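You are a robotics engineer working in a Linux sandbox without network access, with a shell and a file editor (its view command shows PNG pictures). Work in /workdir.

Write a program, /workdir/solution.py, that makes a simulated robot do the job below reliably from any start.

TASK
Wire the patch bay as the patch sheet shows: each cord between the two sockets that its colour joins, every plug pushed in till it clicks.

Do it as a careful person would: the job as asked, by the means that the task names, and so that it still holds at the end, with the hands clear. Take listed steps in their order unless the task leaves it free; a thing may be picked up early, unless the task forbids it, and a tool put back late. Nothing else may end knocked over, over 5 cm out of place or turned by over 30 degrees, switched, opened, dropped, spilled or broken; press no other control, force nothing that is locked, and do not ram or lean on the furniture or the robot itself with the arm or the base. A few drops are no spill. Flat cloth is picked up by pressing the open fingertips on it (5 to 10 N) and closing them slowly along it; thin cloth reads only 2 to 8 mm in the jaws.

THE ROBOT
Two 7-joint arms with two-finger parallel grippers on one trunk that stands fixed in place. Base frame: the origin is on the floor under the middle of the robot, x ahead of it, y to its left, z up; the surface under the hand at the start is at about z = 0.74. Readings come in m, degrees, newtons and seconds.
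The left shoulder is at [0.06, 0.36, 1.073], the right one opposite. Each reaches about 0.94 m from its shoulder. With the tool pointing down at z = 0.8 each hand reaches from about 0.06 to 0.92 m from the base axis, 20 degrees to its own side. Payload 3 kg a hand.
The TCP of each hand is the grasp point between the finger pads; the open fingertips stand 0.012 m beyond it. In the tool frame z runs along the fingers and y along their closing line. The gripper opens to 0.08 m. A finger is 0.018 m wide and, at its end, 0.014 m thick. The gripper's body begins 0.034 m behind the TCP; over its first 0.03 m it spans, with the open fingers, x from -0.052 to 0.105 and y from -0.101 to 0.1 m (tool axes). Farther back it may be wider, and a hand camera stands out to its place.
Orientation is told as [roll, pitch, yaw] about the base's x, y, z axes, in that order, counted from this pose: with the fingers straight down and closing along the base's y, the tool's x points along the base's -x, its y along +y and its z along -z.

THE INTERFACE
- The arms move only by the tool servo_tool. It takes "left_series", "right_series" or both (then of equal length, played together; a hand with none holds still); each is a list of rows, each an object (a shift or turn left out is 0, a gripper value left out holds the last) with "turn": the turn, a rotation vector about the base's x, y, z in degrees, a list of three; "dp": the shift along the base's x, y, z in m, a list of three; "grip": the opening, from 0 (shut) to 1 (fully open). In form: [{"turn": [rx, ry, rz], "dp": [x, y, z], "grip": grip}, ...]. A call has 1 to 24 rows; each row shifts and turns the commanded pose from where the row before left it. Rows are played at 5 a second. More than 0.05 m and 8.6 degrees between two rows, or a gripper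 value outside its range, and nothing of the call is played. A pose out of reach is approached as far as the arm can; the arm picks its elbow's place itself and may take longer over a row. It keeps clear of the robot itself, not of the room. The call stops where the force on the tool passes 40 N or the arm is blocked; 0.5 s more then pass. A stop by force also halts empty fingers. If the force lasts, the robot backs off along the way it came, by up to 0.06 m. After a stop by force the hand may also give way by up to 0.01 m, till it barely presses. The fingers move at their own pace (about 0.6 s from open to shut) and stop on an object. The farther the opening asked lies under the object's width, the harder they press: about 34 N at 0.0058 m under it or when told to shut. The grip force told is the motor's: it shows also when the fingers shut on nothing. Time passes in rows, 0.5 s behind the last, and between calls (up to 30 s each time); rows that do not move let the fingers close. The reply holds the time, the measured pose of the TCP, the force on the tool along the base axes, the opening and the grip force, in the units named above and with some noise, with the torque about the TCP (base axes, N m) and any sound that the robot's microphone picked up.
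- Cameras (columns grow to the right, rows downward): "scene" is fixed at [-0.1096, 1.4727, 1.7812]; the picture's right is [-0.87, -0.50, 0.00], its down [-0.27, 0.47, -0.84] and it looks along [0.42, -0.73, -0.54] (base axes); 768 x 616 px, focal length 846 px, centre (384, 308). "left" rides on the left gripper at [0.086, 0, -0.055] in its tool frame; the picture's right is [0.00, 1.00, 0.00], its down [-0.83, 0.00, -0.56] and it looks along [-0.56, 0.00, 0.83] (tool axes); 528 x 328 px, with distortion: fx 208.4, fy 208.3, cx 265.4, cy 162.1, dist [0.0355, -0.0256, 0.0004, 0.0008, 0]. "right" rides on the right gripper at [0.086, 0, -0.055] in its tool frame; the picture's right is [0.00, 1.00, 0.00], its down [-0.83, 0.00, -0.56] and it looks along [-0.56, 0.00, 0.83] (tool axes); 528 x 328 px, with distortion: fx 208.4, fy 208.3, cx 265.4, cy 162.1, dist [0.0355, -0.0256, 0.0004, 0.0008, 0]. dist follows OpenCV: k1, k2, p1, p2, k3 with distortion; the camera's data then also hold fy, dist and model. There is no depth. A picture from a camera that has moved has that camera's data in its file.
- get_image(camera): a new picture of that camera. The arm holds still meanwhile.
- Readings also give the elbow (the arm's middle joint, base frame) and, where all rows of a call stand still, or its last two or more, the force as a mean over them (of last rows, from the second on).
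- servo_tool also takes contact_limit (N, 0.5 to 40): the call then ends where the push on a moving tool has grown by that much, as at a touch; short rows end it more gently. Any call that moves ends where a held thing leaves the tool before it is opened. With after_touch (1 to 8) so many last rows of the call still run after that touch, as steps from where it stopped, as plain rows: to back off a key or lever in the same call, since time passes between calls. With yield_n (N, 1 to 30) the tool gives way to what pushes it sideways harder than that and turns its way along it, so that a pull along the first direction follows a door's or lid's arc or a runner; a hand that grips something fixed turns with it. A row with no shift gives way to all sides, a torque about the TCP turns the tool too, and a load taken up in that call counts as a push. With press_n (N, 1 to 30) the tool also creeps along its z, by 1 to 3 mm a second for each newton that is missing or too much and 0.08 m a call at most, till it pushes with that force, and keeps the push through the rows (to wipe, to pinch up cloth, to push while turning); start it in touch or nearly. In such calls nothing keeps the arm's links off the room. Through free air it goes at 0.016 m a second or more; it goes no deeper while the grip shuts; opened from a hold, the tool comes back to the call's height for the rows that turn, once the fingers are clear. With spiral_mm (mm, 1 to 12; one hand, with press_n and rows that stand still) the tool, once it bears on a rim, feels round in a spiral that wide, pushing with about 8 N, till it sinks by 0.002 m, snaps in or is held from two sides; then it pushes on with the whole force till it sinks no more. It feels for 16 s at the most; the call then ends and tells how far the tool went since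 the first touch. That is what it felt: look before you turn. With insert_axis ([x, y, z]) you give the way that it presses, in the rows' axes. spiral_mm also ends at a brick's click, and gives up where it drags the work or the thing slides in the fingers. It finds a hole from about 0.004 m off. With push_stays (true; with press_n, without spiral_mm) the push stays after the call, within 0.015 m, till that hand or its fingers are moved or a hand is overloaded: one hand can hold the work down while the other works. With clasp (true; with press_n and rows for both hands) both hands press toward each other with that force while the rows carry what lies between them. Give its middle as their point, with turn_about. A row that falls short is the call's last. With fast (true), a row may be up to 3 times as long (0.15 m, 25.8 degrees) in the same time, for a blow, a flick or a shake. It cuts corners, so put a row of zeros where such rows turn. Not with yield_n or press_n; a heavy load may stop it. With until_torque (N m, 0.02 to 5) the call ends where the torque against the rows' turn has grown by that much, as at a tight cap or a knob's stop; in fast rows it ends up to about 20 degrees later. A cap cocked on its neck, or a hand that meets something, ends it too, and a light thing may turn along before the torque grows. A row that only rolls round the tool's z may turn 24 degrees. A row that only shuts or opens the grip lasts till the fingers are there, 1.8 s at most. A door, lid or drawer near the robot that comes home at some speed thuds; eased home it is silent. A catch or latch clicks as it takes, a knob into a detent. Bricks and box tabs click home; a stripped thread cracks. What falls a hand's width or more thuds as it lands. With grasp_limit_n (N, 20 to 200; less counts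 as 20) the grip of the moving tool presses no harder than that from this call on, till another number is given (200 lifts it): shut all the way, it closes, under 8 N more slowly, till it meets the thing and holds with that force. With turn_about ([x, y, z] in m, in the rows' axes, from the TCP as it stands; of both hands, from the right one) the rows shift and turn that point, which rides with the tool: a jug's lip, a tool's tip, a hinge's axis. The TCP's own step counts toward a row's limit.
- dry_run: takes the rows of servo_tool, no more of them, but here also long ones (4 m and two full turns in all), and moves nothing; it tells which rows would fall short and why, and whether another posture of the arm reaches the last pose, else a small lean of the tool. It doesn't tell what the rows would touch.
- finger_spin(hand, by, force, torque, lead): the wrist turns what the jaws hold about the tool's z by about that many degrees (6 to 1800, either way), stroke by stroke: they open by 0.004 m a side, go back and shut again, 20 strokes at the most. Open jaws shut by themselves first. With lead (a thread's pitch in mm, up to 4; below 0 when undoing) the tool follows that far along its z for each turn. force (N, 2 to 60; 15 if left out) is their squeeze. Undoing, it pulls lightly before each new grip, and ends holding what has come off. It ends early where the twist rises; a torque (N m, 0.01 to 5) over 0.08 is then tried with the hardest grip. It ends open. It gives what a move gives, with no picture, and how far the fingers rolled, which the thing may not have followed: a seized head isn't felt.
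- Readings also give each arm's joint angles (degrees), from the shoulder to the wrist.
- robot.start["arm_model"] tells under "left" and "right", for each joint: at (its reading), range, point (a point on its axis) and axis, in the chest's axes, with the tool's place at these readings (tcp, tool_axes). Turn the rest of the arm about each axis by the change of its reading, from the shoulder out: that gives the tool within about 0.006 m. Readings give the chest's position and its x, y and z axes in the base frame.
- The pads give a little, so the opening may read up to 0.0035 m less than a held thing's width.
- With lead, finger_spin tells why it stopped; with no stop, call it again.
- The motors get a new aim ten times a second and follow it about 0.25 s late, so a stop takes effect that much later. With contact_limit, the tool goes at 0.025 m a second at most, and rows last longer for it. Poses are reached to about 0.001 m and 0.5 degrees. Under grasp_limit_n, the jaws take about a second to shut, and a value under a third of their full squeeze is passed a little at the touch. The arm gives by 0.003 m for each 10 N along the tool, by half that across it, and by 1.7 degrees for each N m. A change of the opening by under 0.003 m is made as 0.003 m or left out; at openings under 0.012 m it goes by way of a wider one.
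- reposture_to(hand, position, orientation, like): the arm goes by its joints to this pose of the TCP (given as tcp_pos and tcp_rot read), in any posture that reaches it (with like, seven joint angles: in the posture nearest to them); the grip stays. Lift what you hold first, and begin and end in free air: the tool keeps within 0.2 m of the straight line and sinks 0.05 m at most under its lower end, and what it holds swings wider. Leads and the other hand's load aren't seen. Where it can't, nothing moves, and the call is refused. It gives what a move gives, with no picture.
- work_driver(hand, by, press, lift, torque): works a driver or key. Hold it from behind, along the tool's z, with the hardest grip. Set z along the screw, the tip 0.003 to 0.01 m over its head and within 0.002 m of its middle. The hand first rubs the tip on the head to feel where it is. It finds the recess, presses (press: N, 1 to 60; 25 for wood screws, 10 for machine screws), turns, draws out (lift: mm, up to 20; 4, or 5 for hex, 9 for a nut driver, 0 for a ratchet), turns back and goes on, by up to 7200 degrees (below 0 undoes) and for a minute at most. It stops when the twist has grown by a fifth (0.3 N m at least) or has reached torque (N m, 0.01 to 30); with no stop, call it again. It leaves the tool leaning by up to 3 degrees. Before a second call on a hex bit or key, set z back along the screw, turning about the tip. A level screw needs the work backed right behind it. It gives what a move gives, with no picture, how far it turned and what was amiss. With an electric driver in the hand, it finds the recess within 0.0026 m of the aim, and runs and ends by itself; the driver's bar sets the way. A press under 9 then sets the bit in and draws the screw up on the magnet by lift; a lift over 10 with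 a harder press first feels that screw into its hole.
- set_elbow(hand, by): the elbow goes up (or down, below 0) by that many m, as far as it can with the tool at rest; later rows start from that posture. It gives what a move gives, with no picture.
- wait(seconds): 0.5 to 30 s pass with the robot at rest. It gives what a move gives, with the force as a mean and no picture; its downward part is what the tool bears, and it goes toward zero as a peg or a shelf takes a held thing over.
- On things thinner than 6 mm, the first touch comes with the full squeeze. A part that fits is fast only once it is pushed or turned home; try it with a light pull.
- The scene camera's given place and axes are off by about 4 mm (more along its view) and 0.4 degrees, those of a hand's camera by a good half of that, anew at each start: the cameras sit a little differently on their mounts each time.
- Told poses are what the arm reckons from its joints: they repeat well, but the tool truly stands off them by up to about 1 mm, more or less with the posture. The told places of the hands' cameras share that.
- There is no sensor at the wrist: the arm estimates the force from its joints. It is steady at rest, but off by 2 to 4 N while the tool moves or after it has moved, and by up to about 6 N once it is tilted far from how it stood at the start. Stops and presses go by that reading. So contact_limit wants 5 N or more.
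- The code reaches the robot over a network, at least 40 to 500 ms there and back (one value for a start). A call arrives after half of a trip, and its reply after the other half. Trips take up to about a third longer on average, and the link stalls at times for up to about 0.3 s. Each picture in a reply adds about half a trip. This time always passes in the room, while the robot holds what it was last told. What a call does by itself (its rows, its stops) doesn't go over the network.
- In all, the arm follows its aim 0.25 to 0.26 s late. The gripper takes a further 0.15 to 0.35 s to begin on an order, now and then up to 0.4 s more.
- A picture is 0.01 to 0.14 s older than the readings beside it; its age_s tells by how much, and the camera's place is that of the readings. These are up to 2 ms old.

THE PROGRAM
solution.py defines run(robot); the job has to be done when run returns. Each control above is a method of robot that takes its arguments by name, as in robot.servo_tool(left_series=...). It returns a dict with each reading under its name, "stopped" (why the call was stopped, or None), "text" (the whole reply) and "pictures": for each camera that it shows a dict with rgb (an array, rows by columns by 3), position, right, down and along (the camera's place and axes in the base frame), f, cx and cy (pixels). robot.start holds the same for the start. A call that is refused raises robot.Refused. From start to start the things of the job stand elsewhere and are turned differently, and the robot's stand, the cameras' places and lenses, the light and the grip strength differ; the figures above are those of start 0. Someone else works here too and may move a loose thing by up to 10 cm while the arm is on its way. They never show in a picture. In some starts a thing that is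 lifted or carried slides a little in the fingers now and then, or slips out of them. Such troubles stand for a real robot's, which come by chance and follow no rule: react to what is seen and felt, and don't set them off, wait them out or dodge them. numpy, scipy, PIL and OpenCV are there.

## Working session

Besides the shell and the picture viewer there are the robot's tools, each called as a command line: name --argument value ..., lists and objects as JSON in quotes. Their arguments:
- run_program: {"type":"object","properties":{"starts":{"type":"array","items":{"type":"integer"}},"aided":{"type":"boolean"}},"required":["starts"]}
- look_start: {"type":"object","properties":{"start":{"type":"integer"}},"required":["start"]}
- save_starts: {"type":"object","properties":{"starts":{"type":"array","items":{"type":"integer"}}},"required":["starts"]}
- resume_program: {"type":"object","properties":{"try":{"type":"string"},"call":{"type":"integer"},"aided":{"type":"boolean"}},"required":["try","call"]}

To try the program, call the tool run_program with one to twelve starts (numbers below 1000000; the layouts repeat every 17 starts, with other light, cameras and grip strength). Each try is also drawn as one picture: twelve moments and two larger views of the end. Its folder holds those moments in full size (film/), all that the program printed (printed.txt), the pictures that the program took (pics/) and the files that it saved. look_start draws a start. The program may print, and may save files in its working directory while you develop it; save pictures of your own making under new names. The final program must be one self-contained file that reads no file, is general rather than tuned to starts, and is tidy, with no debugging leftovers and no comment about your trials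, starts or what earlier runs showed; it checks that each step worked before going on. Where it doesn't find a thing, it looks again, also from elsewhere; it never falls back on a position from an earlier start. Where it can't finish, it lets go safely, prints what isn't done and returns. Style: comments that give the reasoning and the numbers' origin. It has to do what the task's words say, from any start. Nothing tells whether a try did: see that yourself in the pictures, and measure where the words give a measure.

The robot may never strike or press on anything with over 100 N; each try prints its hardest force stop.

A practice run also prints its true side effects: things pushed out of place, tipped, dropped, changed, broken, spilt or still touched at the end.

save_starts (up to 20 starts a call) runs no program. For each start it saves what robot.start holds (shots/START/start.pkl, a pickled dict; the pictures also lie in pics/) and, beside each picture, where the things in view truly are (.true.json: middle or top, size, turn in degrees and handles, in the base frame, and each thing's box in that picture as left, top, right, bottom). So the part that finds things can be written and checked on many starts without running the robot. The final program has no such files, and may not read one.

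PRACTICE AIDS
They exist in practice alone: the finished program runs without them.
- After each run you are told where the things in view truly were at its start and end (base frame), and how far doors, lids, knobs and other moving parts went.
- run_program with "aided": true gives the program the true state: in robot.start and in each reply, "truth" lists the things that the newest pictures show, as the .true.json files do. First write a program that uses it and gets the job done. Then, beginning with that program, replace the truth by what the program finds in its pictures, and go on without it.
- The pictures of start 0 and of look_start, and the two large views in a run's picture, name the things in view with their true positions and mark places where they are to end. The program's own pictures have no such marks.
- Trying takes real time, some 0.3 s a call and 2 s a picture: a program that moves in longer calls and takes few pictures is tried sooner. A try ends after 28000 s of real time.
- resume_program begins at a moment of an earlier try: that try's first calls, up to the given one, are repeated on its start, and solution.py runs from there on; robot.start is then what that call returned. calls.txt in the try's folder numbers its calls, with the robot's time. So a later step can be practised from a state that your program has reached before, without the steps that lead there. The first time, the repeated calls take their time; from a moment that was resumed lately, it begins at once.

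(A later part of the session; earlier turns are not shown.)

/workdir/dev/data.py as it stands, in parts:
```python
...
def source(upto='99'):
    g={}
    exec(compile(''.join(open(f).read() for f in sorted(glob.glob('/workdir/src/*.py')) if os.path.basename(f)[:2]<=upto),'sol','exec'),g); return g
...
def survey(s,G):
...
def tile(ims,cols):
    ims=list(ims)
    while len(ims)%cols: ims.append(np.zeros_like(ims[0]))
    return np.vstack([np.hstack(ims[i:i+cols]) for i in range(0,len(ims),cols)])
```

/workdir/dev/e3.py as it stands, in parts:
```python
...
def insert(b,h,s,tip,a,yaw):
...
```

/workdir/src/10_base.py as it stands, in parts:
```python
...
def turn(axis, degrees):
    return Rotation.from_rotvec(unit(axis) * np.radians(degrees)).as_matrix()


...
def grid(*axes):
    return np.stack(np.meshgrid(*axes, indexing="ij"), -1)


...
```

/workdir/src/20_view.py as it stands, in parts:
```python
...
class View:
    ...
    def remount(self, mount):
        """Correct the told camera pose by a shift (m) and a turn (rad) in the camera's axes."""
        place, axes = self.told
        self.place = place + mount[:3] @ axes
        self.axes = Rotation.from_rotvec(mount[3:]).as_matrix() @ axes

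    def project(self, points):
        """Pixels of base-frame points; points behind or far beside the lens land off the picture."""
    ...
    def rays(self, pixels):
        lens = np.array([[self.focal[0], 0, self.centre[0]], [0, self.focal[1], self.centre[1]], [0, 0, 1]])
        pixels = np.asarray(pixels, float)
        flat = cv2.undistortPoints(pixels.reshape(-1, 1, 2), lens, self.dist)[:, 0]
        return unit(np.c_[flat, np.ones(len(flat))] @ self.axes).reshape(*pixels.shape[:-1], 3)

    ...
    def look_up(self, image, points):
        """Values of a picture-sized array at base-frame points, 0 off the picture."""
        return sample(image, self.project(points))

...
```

View /workdir/v/a.png

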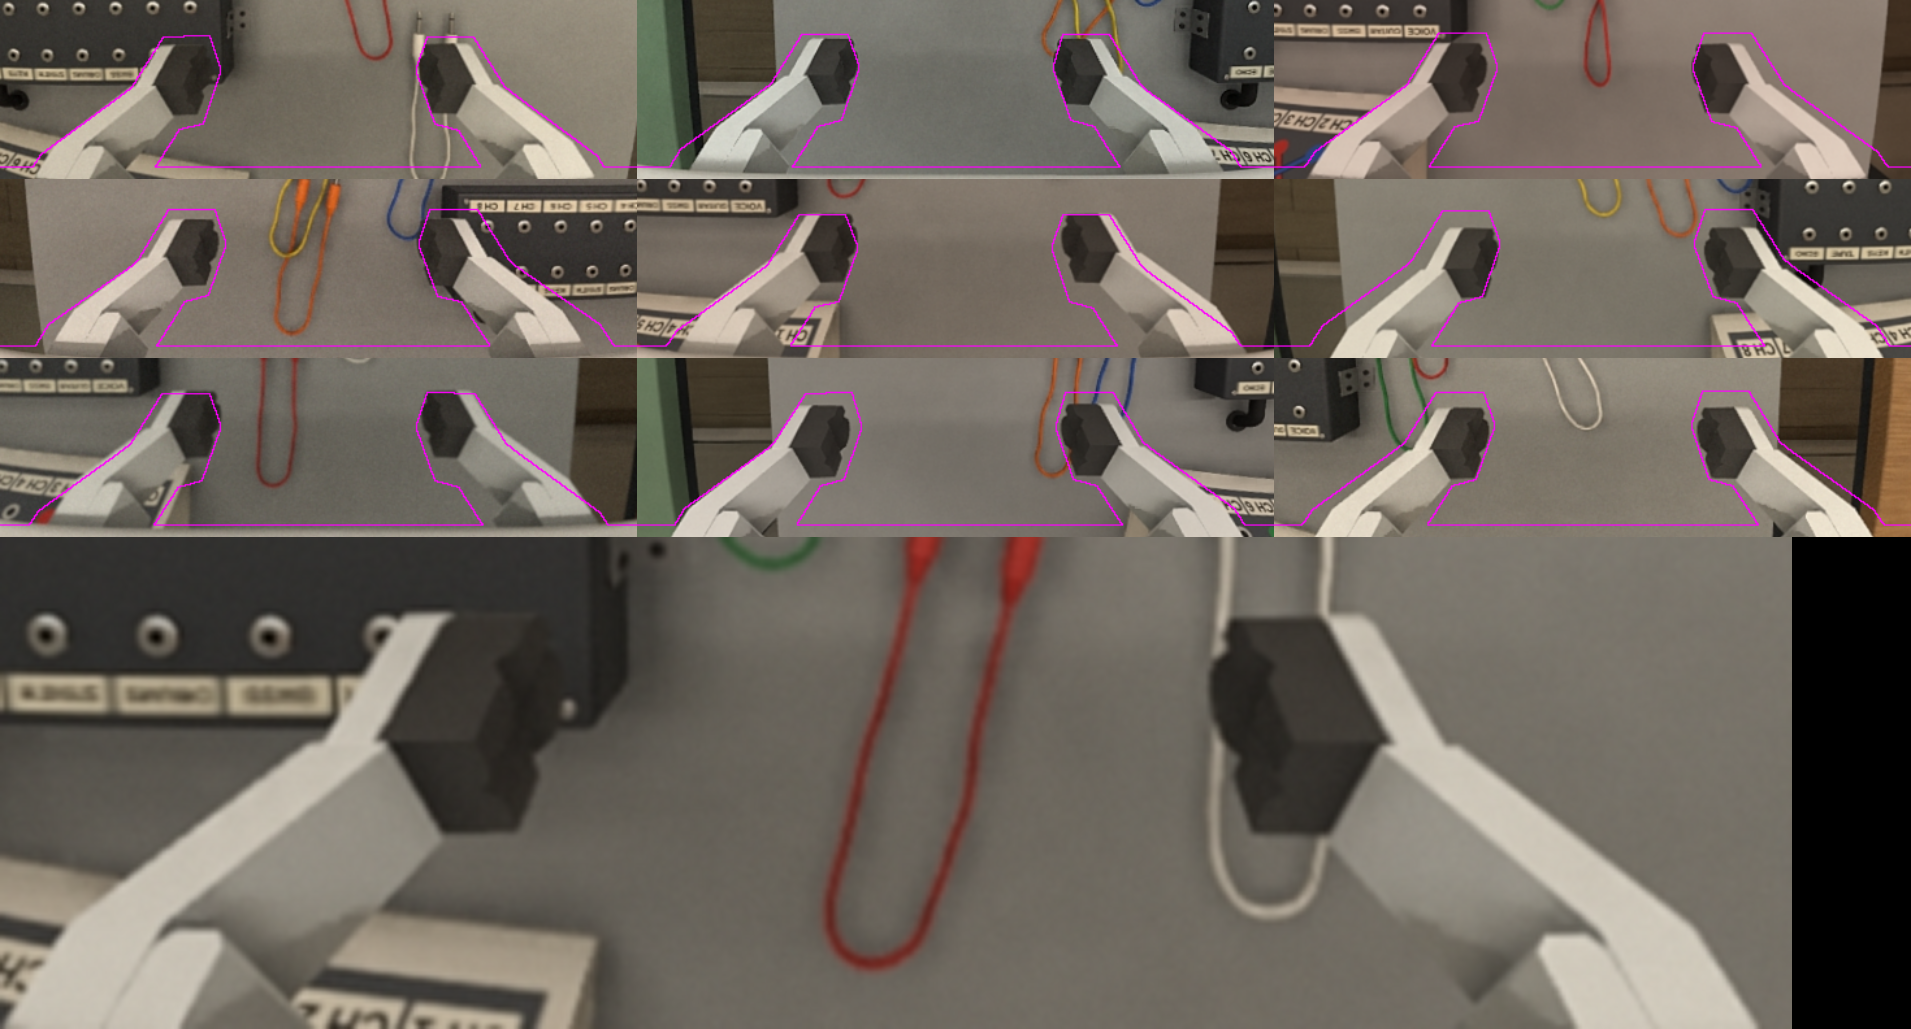

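```bash
cd /workdir; cat > src/30_bay.py <<'EOF'


# ---------------------------------------------------------------------------
# The patch bay, and the cameras' mounts
# ---------------------------------------------------------------------------

BACK, FRONT = 0, 1            # rows; a socket is (row, column), column 0 at the robot's left
COLUMNS = 8
PITCH, ROW_GAP = 0.043, 0.056                 # socket spacing, measured in pictures like all sizes here
BAY_HALF = np.array([0.066, 0.185])           # half depth and half length of the case
BAY_TOP = TABLE + 0.048
LABEL_BAND = (0.044, 0.060)                   # distance of the cream label strips from the middle line
SOCKETS = list(itertools.product((BACK, FRONT), range(COLUMNS)))


class Frame:
    """A level frame: x points away from the robot, y to its left."""

    def __init__(self, x, y, z, yaw):
        self.origin, self.yaw, self.axes = np.array([x, y, z]), yaw, turn(UP, yaw)

    def world(self, local):
        return self.origin + np.asarray(local, float) @ self.axes.T

    def local(self, points):
        return (np.asarray(points, float) - self.origin) @ self.axes


class Bay(Frame):
    """The origin is the middle of the top face."""

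    def socket(self, socket):
        row, column = socket
        return self.world([(0.5 - row) * ROW_GAP, ((COLUMNS - 1) / 2 - column) * PITCH, 0])


def from_above(view, image, xs, ys, z):
    return view.look_up(image, grid(xs, ys, [z])[:, :, 0])


def find_bay(views):
    """Rough pose: a black case with two cream strips, matched in the pictures as seen from above."""
    step = 0.002
    xs, ys = np.arange(0.35, 0.95, step), np.arange(-0.45, 0.45, step)
    total, weight = 0, 1e-6
    for view in views:
        grey = view.rgb.mean(2)
        seen = from_above(view, view.free, xs, ys, BAY_TOP)
        table = np.median(grey[view.free > 0])
        total += seen * np.clip(from_above(view, grey, xs, ys, BAY_TOP) / table - 0.75, -0.25, 0.25) * 4
        weight += seen
    light = (total / np.maximum(weight, 1)).astype(np.float32)
    best = (0, None)
    patch = grid(np.arange(-90, 91) * step, np.arange(-110, 111) * step, [0])[:, :, 0]
    for yaw in np.arange(-35, 35.1, 1.0):
        x, y = np.abs(patch @ turn(UP, yaw)).transpose(2, 0, 1)[:2]
        strips = (x > LABEL_BAND[0]) & (x < LABEL_BAND[1]) & (y < COLUMNS * PITCH / 2)
        case = (x < BAY_HALF[0]) & (y < BAY_HALF[1])
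        rim = (x < BAY_HALF[0]) & (y < BAY_HALF[1] + 0.03) & ~case
        template = (strips * 2.0 - case + rim).astype(np.float32)
        score = cv2.filter2D(light, -1, template / np.abs(template).sum(), borderType=cv2.BORDER_CONSTANT)
        i, j = np.unravel_index(score.argmax(), score.shape)
        best = max(best, (score[i, j], Bay(xs[i], ys[j], BAY_TOP, yaw)), key=lambda b: b[0])
    return best[1] if best[0] > 0.4 else None


def find_socket(view, near, reach):
    """Pixel of the empty socket (a bright ring round a dark hole) within `reach` of a point, or None."""
    step, half = 0.0004, 28
    if (view.place - near)[2] < 0.45 * np.linalg.norm(view.place - near):
        return None                                               # too flat a view to centre a ring in
    span = np.arange(-half - round(reach / step), half + round(reach / step) + 1) * step
    xs, ys = near[0] + span, near[1] + span
    if from_above(view, view.free, xs[::6], ys[::6], near[2]).mean() < 0.97:
        return None
    grey = from_above(view, view.rgb.mean(2), xs, ys, near[2])
    dark = np.percentile(grey, 35)
    # The metal shines on one side only; clipping keeps that from pulling the centre.
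    ring = np.clip((grey - dark) / (0.9 * dark + 5), -0.3, 1).astype(np.float32)
    radius = np.linalg.norm(grid(*[np.arange(-half, half + 1) * step] * 2), axis=2)
    template = cv2.GaussianBlur(((radius < 0.0076) - 1.3 * (radius < 0.0033)).astype(np.float32), (0, 0), 2)
    score = cv2.matchTemplate(ring, template, cv2.TM_CCOEFF_NORMED)
    i, j = np.unravel_index(score.argmax(), score.shape)
    if score[i, j] < 0.7 or min(i, j) == 0 or max(i, j) == len(score) - 1:
        return None
    di, dj = [(a - c) / (2 * (a - 2 * b + c)) for a, b, c in (score[i - 1:i + 2, j], score[i, j - 1:j + 2])]
    return view.project([xs[half + i] + di * step, ys[half + j] + dj * step, near[2]])


PAD_MIDDLE = np.array([0.0, 0.0442, 0.003])   # what the centroid of an open pad's outline stands for


def find_pads(view):
    """[(base-frame point, pixel)] of the open hand's black pads, where they stand against a light ground."""
    grey = cv2.GaussianBlur(view.rgb.mean(2), (0, 0), 0.7)
    found = []
    for sign in (1, -1):
        point = view.tcp + view.tool @ (PAD_MIDDLE * [1, sign, 1])
        u, v = np.round(view.project(point)).astype(int)
        patch = grey[v - 42:v + 43, u - 36:u + 37]
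        pad = np.percentile(patch[32:53, 29:44], 75)
        labels, _ = ndimage.label(ndimage.binary_opening(patch < 1.5 * pad, iterations=2))
        blob = labels == labels[42, 36]
        if 1450 < blob.sum() < 2150 and not (blob[[0, -1]].any() or blob[:, [0, -1]].any()):
            found.append((point, np.array(ndimage.center_of_mass(blob))[::-1] + [u - 36, v - 42]))
    return found


def fit_bay(bay, views):
    """Fit the bay and both cameras' mounts to the sockets and pads seen. Returns (bay, mounts) or None."""
    pads = [find_pads(view) for view in views]
    start = np.r_[bay.origin, bay.yaw, np.zeros(12)]
    # The cameras sit about 2 mm and 0.25 degrees off their told poses; the case's height is known.
    prior = np.r_[1, 1, 0.001, 100, np.tile([0.002] * 3 + [0.004] * 3, 2)]

    def unpack(x):
        mounts = {"left": x[4:10], "right": x[10:]}
        for view in views:
            view.remount(mounts[view.hand])
        return Bay(*x[:4]), mounts

    def misfit(x):
        trial, _ = unpack(x)
        errors = [(x - start) / prior]
        for view, sockets, marks in zip(views, seen, pads):
            pairs = [(trial.socket(s), pixel) for s, pixel in sockets] + marks
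            if pairs:
                points, pixels = map(np.array, zip(*pairs))
                errors.append((view.project(points) - pixels).ravel() / 0.8)
        return np.concatenate(errors)

    x = start
    for reach in (0.009, 0.004):
        bay, _ = unpack(x)
        seen = [[(s, pixel) for s in SOCKETS if (pixel := find_socket(view, bay.socket(s), reach)) is not None]
                for view in views]
        x = optimize.least_squares(misfit, x, x_scale=np.minimum(prior, 1), loss="soft_l1").x
    # Both end columns have to be seen, or the fit could sit a whole column off.
    columns = {s[1] for sockets in seen for s, _ in sockets}
    if len(columns) < COLUMNS or sum(map(len, seen)) < 24:
        return None
    fit_bay.debug = seen, pads, misfit(x)[16:]
    return unpack(x)
EOF
cat > /tmp/a.py <<'EOF'
import sys,time; sys.path.insert(0,'/workdir/dev')
from data import *
G=source(); globals().update(G)
fp=G['find_pads']; PA=[];SC=[]
for s in range(17):
    V=survey(s,G); t=time.time()
    b0=find_bay([v for v in V if v.tag=='bay'])
    G['find_pads']=lambda v:[]
    b,m=fit_bay(b0,V); seen,_,e=fit_bay.debug
    # free triangulation of the sockets
    P={}
    for k in SOCKETS:
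        A=np.zeros((3,3));B=np.zeros(3)
        for v,ss in zip(V,seen):
            for kk,px in ss:
                if kk==k: d=v.rays(px); M=np.eye(3)-np.outer(d,d); A+=M; B+=M@v.place
        P[k]=b.local(np.linalg.solve(A,B))
    P=np.array([P[k] for k in SOCKETS]); SC.append(P)
    pp=[];n=0
    for v in V:
        for pt,px in fp(v):
            c=(v.place-v.tcp)@v.tool; d=v.rays(px)@v.tool; q=c+d*(0.003-c[2])/d[2]; pp.append([SIDE[v.hand],*q]); 
    pp=np.array(pp); PA+=[pp[(pp[:,0]==a)&(pp[:,2]*c>0)].mean(0) for a in(1,-1) for c in (1,-1) if ((pp[:,0]==a)&(pp[:,2]*c>0)).any()]
    print(s,b0.origin[:2],b0.yaw,b.origin,round(b.yaw,2),sum(map(len,seen)),'rms',round(e.std()*.8,2),len(pp),m['left'][:3]*1e3,'%.1f'%(time.time()-t))
print(np.mean(SC,0)*1e3)
PA=np.array(PA); PA[:,2]=abs(PA[:,2]); print(PA.mean(0)*1e3,PA.std(0)*1e3)
EOF
python3 /tmp/a.py
```

```text
0 [0.658 0.098] 0.0 [0.6596 0.1011 0.7872] 0.06 91 rms 0.11 15 [ 2.3592 -0.3714  0.0816] 2.0
1 [0.656 0.096] 0.0 [0.6583 0.0997 0.788 ] -0.09 103 rms 0.19 13 [ 2.2345  0.545  -0.5164] 1.8
2 [0.608 0.048] 0.0 [0.6101 0.0497 0.7883] -0.12 102 rms 0.15 13 [ 1.2369 -0.0882 -2.5972] 1.7
3 [ 0.708 -0.052] 0.0 [ 0.7105 -0.0507  0.7881] -0.04 118 rms 0.16 12 [1.1795 1.9552 1.5708] 1.9
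4 [0.608 0.002] 0.0 [0.6099 0.0007 0.7873] 0.01 109 rms 0.13 11 [ 0.3063  3.2081 -2.0037] 1.7
5 [0.658 0.   ] 0.0 [ 0.66   -0.0006  0.7877] -0.09 111 rms 0.12 12 [ 1.2562  1.3077 -4.6779] 1.8
6 [0.61 0.  ] 0.0 [0.6098 0.0006 0.7874] -0.03 102 rms 0.15 10 [ 0.3716  3.1634 -4.2072] 1.7
7 [0.608 0.1  ] 0.0 [0.6086 0.1003 0.7876] -0.03 95 rms 0.14 15 [-1.08   -1.4752 -3.0231] 1.7
8 [ 0.658 -0.1  ] 0.0 [ 0.6604 -0.0989  0.7874] -0.03 101 rms 0.11 13 [ 0.6767 -1.9927 -0.1825] 1.5
9 [ 0.608 -0.052] 0.0 [ 0.6098 -0.0496  0.7877] 0.01 105 rms 0.14 18 [2.2259 1.9798 2.9249] 1.7
10 [ 0.658 -0.05 ] 0.0 [ 0.6591 -0.0502  0.7882] -0.11 108 rms 0.23 17 [ 2.2317  0.6574 -3.2229] 1.6
11 [ 0.608 -0.052] 0.0 [ 0.6092 -0.0505  0.7878] -0.13 106 rms 0.18 14 [-1.6197  0.4849  0.5197] 1.5
12 [0.608 0.098] 0.0 [0.6097 0.1012 0.7877] 0.04 99 rms 0.09 16 [ 0.6506  2.0608 -0.3686] 1.5
13 [0.608 0.144] 0.0 [0.6103 0.1494 0.7852] -0.13 77 rms 0.16 12 [ 0.6542  1.8524 -1.2924] 1.4
14 [ 0.61  -0.052] 0.0 [ 0.6093 -0.0506  0.7885] -0.05 100 rms 0.11 15 [-0.0791 -0.2468  5.9745] 1.5
15 [0.608 0.05 ] 0.0 [0.6092 0.0498 0.7876] -0.08 106 rms 0.13 14 [-0.3248  1.0796 -4.4536] 1.4
16 [0.656 0.   ] 0.0 [0.66   0.0002 0.7864] 0.0 110 rms 0.12 14 [ 0.7113  1.9928 -1.6693] 1.5
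[[  27.9869  150.4828    0.0356]
 [  28.0144  107.4919    0.0142]
 [  28.0274   64.4983   -0.0006]
 [  28.01     21.4973   -0.0169]
 [  28.0157  -21.4979   -0.0153]
 [  28.0383  -64.4878   -0.0545]
 [  28.0164 -107.4943   -0.0109]
 [  28.0283 -150.5104   -0.0387]
 [ -28.0491  150.4651   -0.0122]
 [ -28.0166  107.4607   -0.0301]
 [ -28.0166   64.4742   -0.0493]
 [ -28.0058   21.4844   -0.0724]
 [ -28.023   -21.4988   -0.0622]
 [ -28.0246  -64.4845   -0.0833]
 [ -28.045  -107.4691   -0.0569]
 [ -28.0065 -150.4898   -0.0795]]
[ 0.     -2.1166 45.9806  3.    ] [1000.        1.4157    1.3219    0.    ]
```

```bash
cd /workdir && ls -la . src dev && cat src/10_base.py src/20_view.py
```

```text
.:
total 40
drwxr-xr-x  9 agent agent 4096 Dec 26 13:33 .
drwxr-xr-x 22 root  root  4096 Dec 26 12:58 ..
drwxr-xr-x  2 agent agent 4096 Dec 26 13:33 dev
drwxr-xr-x  2 agent agent 4096 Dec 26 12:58 pics
drwxr-xr-x 23 agent agent 4096 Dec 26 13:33 runs
drwxr-xr-x 19 agent agent 4096 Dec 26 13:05 shots
-rw-r--r--  1 agent agent 3515 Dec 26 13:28 solution.py
drwxr-xr-x  2 agent agent 4096 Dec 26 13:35 src
drwxr-xr-x  3 agent agent 4096 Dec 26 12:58 start0
drwxr-xr-x  2 agent agent 4096 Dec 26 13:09 v

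dev:
total 44
drwxr-xr-x 2 agent agent 4096 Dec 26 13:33 .
drwxr-xr-x 9 agent agent 4096 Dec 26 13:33 ..
-rw-r--r-- 1 agent agent 1273 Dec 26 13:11 camu.py
-rw-r--r-- 1 agent agent 1278 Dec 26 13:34 data.py
-rw-r--r-- 1 agent agent 1250 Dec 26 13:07 e1.py
-rw-r--r-- 1 agent agent 1735 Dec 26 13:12 e2.py
-rw-r--r-- 1 agent agent 1610 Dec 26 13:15 e3.py
-rw-r--r-- 1 agent agent 1031 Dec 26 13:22 e4.py
-rw-r--r-- 1 agent agent 1239 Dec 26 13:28 e5.py
-rw-r--r-- 1 agent agent 2276 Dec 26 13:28 lib0.py
-rw-r--r-- 1 agent agent  873 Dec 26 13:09 mont.py

src:
total 24
drwxr-xr-x 2 agent agent 4096 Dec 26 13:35 .
drwxr-xr-x 9 agent agent 4096 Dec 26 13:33 ..
-rw-r--r-- 1 agent agent 1457 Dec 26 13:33 10_base.py
-rw-r--r-- 1 agent agent 4026 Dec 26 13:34 20_view.py
-rw-r--r-- 1 agent agent 6786 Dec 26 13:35 30_bay.py
import itertools

import cv2
import numpy as np
from scipy import ndimage, optimize
from scipy.spatial.transform import Rotation

# ---------------------------------------------------------------------------
# Geometry
# ---------------------------------------------------------------------------

UP = np.array([0.0, 0.0, 1.0])
FINGERS_DOWN = np.diag([-1.0, 1.0, -1.0])     # the tool's axes at roll = pitch = yaw = 0
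SIDE = {"left": 1, "right": -1}               # sign of y on each hand's own side
CAMERA_AT = np.array([0.086, 0.0, -0.055])    # hand camera in the tool frame (data sheet)
TABLE = 0.74


def unit(v):
    v = np.asarray(v, float)
    return v / np.maximum(np.linalg.norm(v, axis=-1, keepdims=True), 1e-12)


def turn(axis, degrees):
    return Rotation.from_rotvec(unit(axis) * np.radians(degrees)).as_matrix()


def tool_axes(yaw, pitch):
    """Tool orientation; a positive pitch lifts the camera and leans the hand away from it."""
    return turn(UP, yaw) @ turn([0, 1, 0], pitch) @ FINGERS_DOWN


def heading(v):
    return np.degrees(np.arctan2(v[1], v[0]))


def angle_between(a, b):
    return np.degrees(np.arccos(np.clip(np.dot(unit(a), unit(b)), -1, 1)))


def grid(*axes):
    return np.stack(np.meshgrid(*axes, indexing="ij"), -1)


def tool_pose(reply, hand):
    axes = Rotation.from_euler("xyz", reply[hand + "_tcp_rot"], degrees=True).as_matrix()
    return np.array(reply[hand + "_tcp_pos"], float), axes @ FINGERS_DOWN


# ---------------------------------------------------------------------------
# Pictures
# ---------------------------------------------------------------------------

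class View:
    """One picture of a hand camera, with its lens, its place and the hand's pose."""

    def __init__(self, picture, hand, reading, mount):
        self.hand = hand
        self.rgb = np.asarray(picture["rgb"], np.float32)
        self.focal = np.array([picture["f"], picture.get("fy", picture["f"])])
        self.centre = np.array([picture["cx"], picture["cy"]])
        self.dist = np.array(picture.get("dist", np.zeros(5)), float)
        u, _, vt = np.linalg.svd(np.array([picture[k] for k in ("right", "down", "along")], float))
        self.told = np.array(picture["position"], float), u @ vt
        self.tcp, self.tool = tool_pose(reading, hand)
        self.opening = reading[hand + "_gripper_width"]
        self.remount(mount)
        self.free = self._unhidden()

    def remount(self, mount):
        """Correct the told camera pose by a shift (m) and a turn (rad) in the camera's axes."""
        place, axes = self.told
        self.place = place + mount[:3] @ axes
        self.axes = Rotation.from_rotvec(mount[3:]).as_matrix() @ axes

    def project(self, points):
        """Pixels of base-frame points; points behind or far beside the lens land off the picture."""
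        p = (np.asarray(points) - self.place) @ self.axes.T
        depth = np.maximum(p[..., 2], 1e-4)
        x, y = p[..., 0] / depth, p[..., 1] / depth
        r2 = np.minimum(x * x + y * y, 2.6)       # the polynomial folds back past the corners
        k1, k2, p1, p2, k3 = self.dist
        gain = 1 + r2 * (k1 + r2 * (k2 + r2 * k3))
        bent = np.stack([x * gain + 2 * p1 * x * y + p2 * (r2 + 2 * x * x),
                         y * gain + p1 * (r2 + 2 * y * y) + 2 * p2 * x * y], -1)
        return np.clip(bent * self.focal + self.centre, -3000, 3000)

    def rays(self, pixels):
        lens = np.array([[self.focal[0], 0, self.centre[0]], [0, self.focal[1], self.centre[1]], [0, 0, 1]])
        pixels = np.asarray(pixels, float)
        flat = cv2.undistortPoints(pixels.reshape(-1, 1, 2), lens, self.dist)[:, 0]
        return unit(np.c_[flat, np.ones(len(flat))] @ self.axes).reshape(*pixels.shape[:-1], 3)

    def at_height(self, pixels, z):
        rays = self.rays(pixels)
        return self.place + rays * ((z - self.place[2]) / np.minimum(rays[..., 2:], -1e-3))

    def look_up(self, image, points):
        """Values of a picture-sized array at base-frame points, 0 off the picture."""
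        return sample(image, self.project(points))

    def _unhidden(self):
        """1 where the hand's own fingers and palm do not cover the picture."""
        mask = np.ones(self.rgb.shape[:2], np.uint8)
        for sign in (1, -1):
            for near, far in zip(FINGER_SECTIONS, FINGER_SECTIONS[1:]):
                corners = [(x, sign * (self.opening / 2 + y), z) for z, half, inner, outer in (near, far)
                           for x in (-half, half) for y in (inner, outer)]
                pixels = self.project(self.tcp + np.array(corners) @ self.tool.T)
                cv2.fillConvexPoly(mask, cv2.convexHull(np.round(pixels).astype(np.int32)), 0)
        mask[-8:] = 0
        return cv2.erode(mask, np.ones((5, 5), np.uint8)).astype(np.float32)


def sample(image, pixels):
    flat = pixels.reshape(-1, 2).astype(np.float32)
    padded = np.pad(flat, ((0, -len(flat) % 512), (0, 0))).reshape(-1, 512, 2)    # remap wants a 2-D map
    values = cv2.remap(image, padded, None, cv2.INTER_LINEAR).reshape(-1, *image.shape[2:])
    return values[:len(flat)].reshape(*pixels.shape[:-1], *image.shape[2:])


# A finger's cross-sections from tip to root: z, half width, inner and outer y beyond half the opening.
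FINGER_SECTIONS = [(0.012, 0.009, 0.0, 0.0145), (-0.007, 0.009, 0.0, 0.015),
                   (-0.009, 0.009, 0.007, 0.016), (-0.026, 0.0105, 0.012, 0.027),
                   (-0.045, 0.0105, 0.012, 0.027)]
```

```bash
cd /workdir && cat src/30_bay.py dev/data.py dev/lib0.py dev/mont.py
```

```text
# ---------------------------------------------------------------------------
# The patch bay, and the cameras' mounts
# ---------------------------------------------------------------------------

BACK, FRONT = 0, 1            # rows; a socket is (row, column), column 0 at the robot's left
COLUMNS = 8
PITCH, ROW_GAP = 0.043, 0.056                 # socket spacing, measured in pictures like all sizes here
BAY_HALF = np.array([0.066, 0.185])           # half depth and half length of the case
BAY_TOP = TABLE + 0.048
LABEL_BAND = (0.044, 0.060)                   # distance of the cream label strips from the middle line
SOCKETS = list(itertools.product((BACK, FRONT), range(COLUMNS)))


class Frame:
    """A level frame: x points away from the robot, y to its left."""

    def __init__(self, x, y, z, yaw):
        self.origin, self.yaw, self.axes = np.array([x, y, z]), yaw, turn(UP, yaw)

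    def world(self, local):
        return self.origin + np.asarray(local, float) @ self.axes.T

    def local(self, points):
        return (np.asarray(points, float) - self.origin) @ self.axes


class Bay(Frame):
    """The origin is the middle of the top face."""

    def socket(self, socket):
        row, column = socket
        return self.world([(0.5 - row) * ROW_GAP, ((COLUMNS - 1) / 2 - column) * PITCH, 0])


def from_above(view, image, xs, ys, z):
    return view.look_up(image, grid(xs, ys, [z])[:, :, 0])


def find_bay(views):
    """Rough pose: a black case with two cream strips, matched in the pictures as seen from above."""
    step = 0.002
    xs, ys = np.arange(0.35, 0.95, step), np.arange(-0.45, 0.45, step)
    total, weight = 0, 1e-6
    for view in views:
        grey = view.rgb.mean(2)
        seen = from_above(view, view.free, xs, ys, BAY_TOP)
        table = np.median(grey[view.free > 0])
        total += seen * np.clip(from_above(view, grey, xs, ys, BAY_TOP) / table - 0.75, -0.25, 0.25) * 4
        weight += seen
    light = (total / np.maximum(weight, 1)).astype(np.float32)
    best = (0, None)
    patch = grid(np.arange(-90, 91) * step, np.arange(-110, 111) * step, [0])[:, :, 0]
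    for yaw in np.arange(-35, 35.1, 1.0):
        x, y = np.abs(patch @ turn(UP, yaw)).transpose(2, 0, 1)[:2]
        strips = (x > LABEL_BAND[0]) & (x < LABEL_BAND[1]) & (y < COLUMNS * PITCH / 2)
        case = (x < BAY_HALF[0]) & (y < BAY_HALF[1])
        rim = (x < BAY_HALF[0]) & (y < BAY_HALF[1] + 0.03) & ~case
        template = (strips * 2.0 - case + rim).astype(np.float32)
        score = cv2.filter2D(light, -1, template / np.abs(template).sum(), borderType=cv2.BORDER_CONSTANT)
        i, j = np.unravel_index(score.argmax(), score.shape)
        best = max(best, (score[i, j], Bay(xs[i], ys[j], BAY_TOP, yaw)), key=lambda b: b[0])
    return best[1] if best[0] > 0.4 else None


def find_socket(view, near, reach):
    """Pixel of the empty socket (a bright ring round a dark hole) within `reach` of a point, or None."""
    step, half = 0.0004, 28
    if (view.place - near)[2] < 0.45 * np.linalg.norm(view.place - near):
        return None                                               # too flat a view to centre a ring in
    span = np.arange(-half - round(reach / step), half + round(reach / step) + 1) * step
    xs, ys = near[0] + span, near[1] + span
    if from_above(view, view.free, xs[::6], ys[::6], near[2]).mean() < 0.97:
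        return None
    grey = from_above(view, view.rgb.mean(2), xs, ys, near[2])
    dark = np.percentile(grey, 35)
    # The metal shines on one side only; clipping keeps that from pulling the centre.
    ring = np.clip((grey - dark) / (0.9 * dark + 5), -0.3, 1).astype(np.float32)
    radius = np.linalg.norm(grid(*[np.arange(-half, half + 1) * step] * 2), axis=2)
    template = cv2.GaussianBlur(((radius < 0.0076) - 1.3 * (radius < 0.0033)).astype(np.float32), (0, 0), 2)
    score = cv2.matchTemplate(ring, template, cv2.TM_CCOEFF_NORMED)
    i, j = np.unravel_index(score.argmax(), score.shape)
    if score[i, j] < 0.7 or min(i, j) == 0 or max(i, j) == len(score) - 1:
        return None
    di, dj = [(a - c) / (2 * (a - 2 * b + c)) for a, b, c in (score[i - 1:i + 2, j], score[i, j - 1:j + 2])]
    return view.project([xs[half + i] + di * step, ys[half + j] + dj * step, near[2]])


PAD_MIDDLE = np.array([0.0, 0.0442, 0.003])   # what the centroid of an open pad's outline stands for


def find_pads(view):
    """[(base-frame point, pixel)] of the open hand's black pads, where they stand against a light ground."""
    grey = cv2.GaussianBlur(view.rgb.mean(2), (0, 0), 0.7)
    found = []
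    for sign in (1, -1):
        point = view.tcp + view.tool @ (PAD_MIDDLE * [1, sign, 1])
        u, v = np.round(view.project(point)).astype(int)
        patch = grey[v - 42:v + 43, u - 36:u + 37]
        pad = np.percentile(patch[32:53, 29:44], 75)
        labels, _ = ndimage.label(ndimage.binary_opening(patch < 1.5 * pad, iterations=2))
        blob = labels == labels[42, 36]
        if 1450 < blob.sum() < 2150 and not (blob[[0, -1]].any() or blob[:, [0, -1]].any()):
            found.append((point, np.array(ndimage.center_of_mass(blob))[::-1] + [u - 36, v - 42]))
    return found


def fit_bay(bay, views):
    """Fit the bay and both cameras' mounts to the sockets and pads seen. Returns (bay, mounts) or None."""
    pads = [find_pads(view) for view in views]
    start = np.r_[bay.origin, bay.yaw, np.zeros(12)]
    # The cameras sit about 2 mm and 0.25 degrees off their told poses; the case's height is known.
    prior = np.r_[1, 1, 0.001, 100, np.tile([0.002] * 3 + [0.004] * 3, 2)]

    def unpack(x):
        mounts = {"left": x[4:10], "right": x[10:]}
        for view in views:
            view.remount(mounts[view.hand])
        return Bay(*x[:4]), mounts

    def misfit(x):
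        trial, _ = unpack(x)
        errors = [(x - start) / prior]
        for view, sockets, marks in zip(views, seen, pads):
            pairs = [(trial.socket(s), pixel) for s, pixel in sockets] + marks
            if pairs:
                points, pixels = map(np.array, zip(*pairs))
                errors.append((view.project(points) - pixels).ravel() / 0.8)
        return np.concatenate(errors)

    x = start
    for reach in (0.009, 0.004):
        bay, _ = unpack(x)
        seen = [[(s, pixel) for s in SOCKETS if (pixel := find_socket(view, bay.socket(s), reach)) is not None]
                for view in views]
        x = optimize.least_squares(misfit, x, x_scale=np.minimum(prior, 1), loss="soft_l1").x
    # Both end columns have to be seen, or the fit could sit a whole column off.
    columns = {s[1] for sockets in seen for s, _ in sockets}
    if len(columns) < COLUMNS or sum(map(len, seen)) < 24:
        return None
    fit_bay.debug = seen, pads, misfit(x)[16:]
    return unpack(x)
import pickle,glob,os,sys
import numpy as np, cv2
np.set_printoptions(precision=4,suppress=True,linewidth=170)
def source(upto='99'):
    g={}
    exec(compile(''.join(open(f).read() for f in sorted(glob.glob('/workdir/src/*.py')) if os.path.basename(f)[:2]<=upto),'sol','exec'),g); return g
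from scipy.spatial.transform import Rotation
def survey(s,G):
    d=glob.glob(f'/workdir/runs/00[67]_start{s}')[0]; out=[]
    st=pickle.load(open(f'/workdir/shots/{s}/start.pkl','rb'))
    for f in sorted(glob.glob(d+'/shot*.pkl')):
        p=pickle.load(open(f,'rb')); h=p['cam']
        v0=G['View'](st['pictures'][h],h,st,np.zeros(6)); v=G['View'](p,h,st,np.zeros(6))
        T=v.axes.T@v0.axes@v0.tool; t=v.place+v.axes.T@v0.axes@(v0.tcp-v0.place)
        rd={h+'_tcp_pos':t,h+'_tcp_rot':Rotation.from_matrix(T@G['FINGERS_DOWN']).as_euler('xyz',degrees=True),h+'_gripper_width':0.08}
        v=G['View'](p,h,rd,np.zeros(6)); v.tag=p['tag']; v.truth=p['read']['truth']; out.append(v)
    return out
def save(name,rgb): cv2.imwrite('/workdir/v/'+name+'.png',np.clip(rgb,0,255).astype(np.uint8)[:,:,::-1])
def tile(ims,cols):
    ims=list(ims)
    while len(ims)%cols: ims.append(np.zeros_like(ims[0]))
    return np.vstack([np.hstack(ims[i:i+cols]) for i in range(0,len(ims),cols)])
import time, pickle
import numpy as np, cv2
from scipy.spatial.transform import Rotation as Rot
R0=np.diag([-1.,1.,-1.])
def rot(axis,deg):
    a=np.asarray({'x':[1,0,0],'y':[0,1,0],'z':[0,0,1]}[axis] if isinstance(axis,str) else axis,float)
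    return Rot.from_rotvec(a/np.linalg.norm(a)*np.radians(deg)).as_matrix()
def tool(yaw,pitch,roll=0): return rot('z',yaw)@rot('y',pitch)@rot('x',roll)@R0
class B:
    def __init__(s,robot):
        s.r=robot; s.last=robot.start; s.n=0; s.shots=[]
    def pose(s,h):
        return np.array(s.last[h+'_tcp_pos']),Rot.from_euler('xyz',s.last[h+'_tcp_rot'],degrees=True).as_matrix()@R0
    def call(s,name,**k):
        t=time.time(); r=getattr(s.r,name)(**k); 
        if 'left_tcp_pos' in r: s.last=r
        s.dt=time.time()-t
        return r
    def show(s,h,tag=''):
        r=s.last
        extra=[l for l in r['text'].split('\n') if not l.startswith(('left_','right_','chest','time'))]
        print(tag,'t',r['time'],'real %.1f'%s.dt,r[h+'_tcp_pos'],r[h+'_tcp_rot'],'F',r[h+'_wrist_force'],'w',r[h+'_gripper_width'],r[h+'_finger_force'],'q',r[h+'_joint angles'],r['stopped'],extra,flush=True)
    def rows(s,h,p,R,step=0.04,ang=8,grip=None,n=None):
        p0,Rc=s.pose(h)
        if R is None: R=Rc
        d=np.asarray(p)-p0; w=Rot.from_matrix(R@Rc.T).as_rotvec(degrees=True)
        n=n or max(1,int(np.ceil(max(np.linalg.norm(d)/step,np.linalg.norm(w)/ang))))
        row={'dp':(d/n).tolist(),'turn':(w/n).tolist()}
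        if grip is not None: row['grip']=grip
        return [dict(row) for _ in range(n)]
    def move(s,h,p,R=None,step=0.04,ang=8,grip=None,tag='',**k):
        rows=s.rows(h,p,R,step,ang,grip)
        for i in range(0,len(rows),24):
            r=s.call('servo_tool',**{h+'_series':rows[i:i+24]},**k)
            s.show(h,tag)
            if r['stopped']: break
        return r
    def grip(s,h,g,**k):
        r=s.call('servo_tool',**{h+'_series':[{'grip':g}]},**k); s.show(h,'grip'); return r
    def pic(s,c,tag=''):
        t=time.time(); r=s.r.get_image(camera=c)

        p=dict(r['pictures'][c]); p['cam']=c; p['tag']=tag
        p['read']={k:v for k,v in r.items() if k not in('pictures',)}
        s.shots.append(p); pickle.dump(p,open('shot%03d.pkl'%(len(s.shots)-1),'wb'))
        return p
import sys,pickle,glob,cv2,numpy as np
d=sys.argv[1]; idx=[int(x) for x in sys.argv[2].split(',')]; cols=int(sys.argv[3]); k=float(sys.argv[4]) if len(sys.argv)>4 else 1
ims=[]
for i in idx:
    p=pickle.load(open(glob.glob(f'{d}/**/shot{i:03d}.pkl',recursive=True)[0],'rb'))
    im=p['rgb'][:,:,::-1].copy()
    if len(sys.argv)>5 and p['cam']=='scene':
        x,y,w,h=map(int,sys.argv[5].split(',')); im=im[y:y+h,x:x+w]
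    im=cv2.resize(im,None,fx=k,fy=k,interpolation=cv2.INTER_CUBIC)
    cv2.putText(im,f"{i} {p['cam']} {p['tag']}",(5,18),0,0.6,(0,255,255),2); ims.append(im)
H=max(i.shape[0] for i in ims); W=max(i.shape[1] for i in ims)
ims=[np.pad(i,((0,H-i.shape[0]),(0,W-i.shape[1]),(0,0))) for i in ims]
while len(ims)%cols: ims.append(np.zeros_like(ims[0]))
cv2.imwrite('/workdir/v/m.png',np.vstack([np.hstack(ims[i:i+cols]) for i in range(0,len(ims),cols)]))
```

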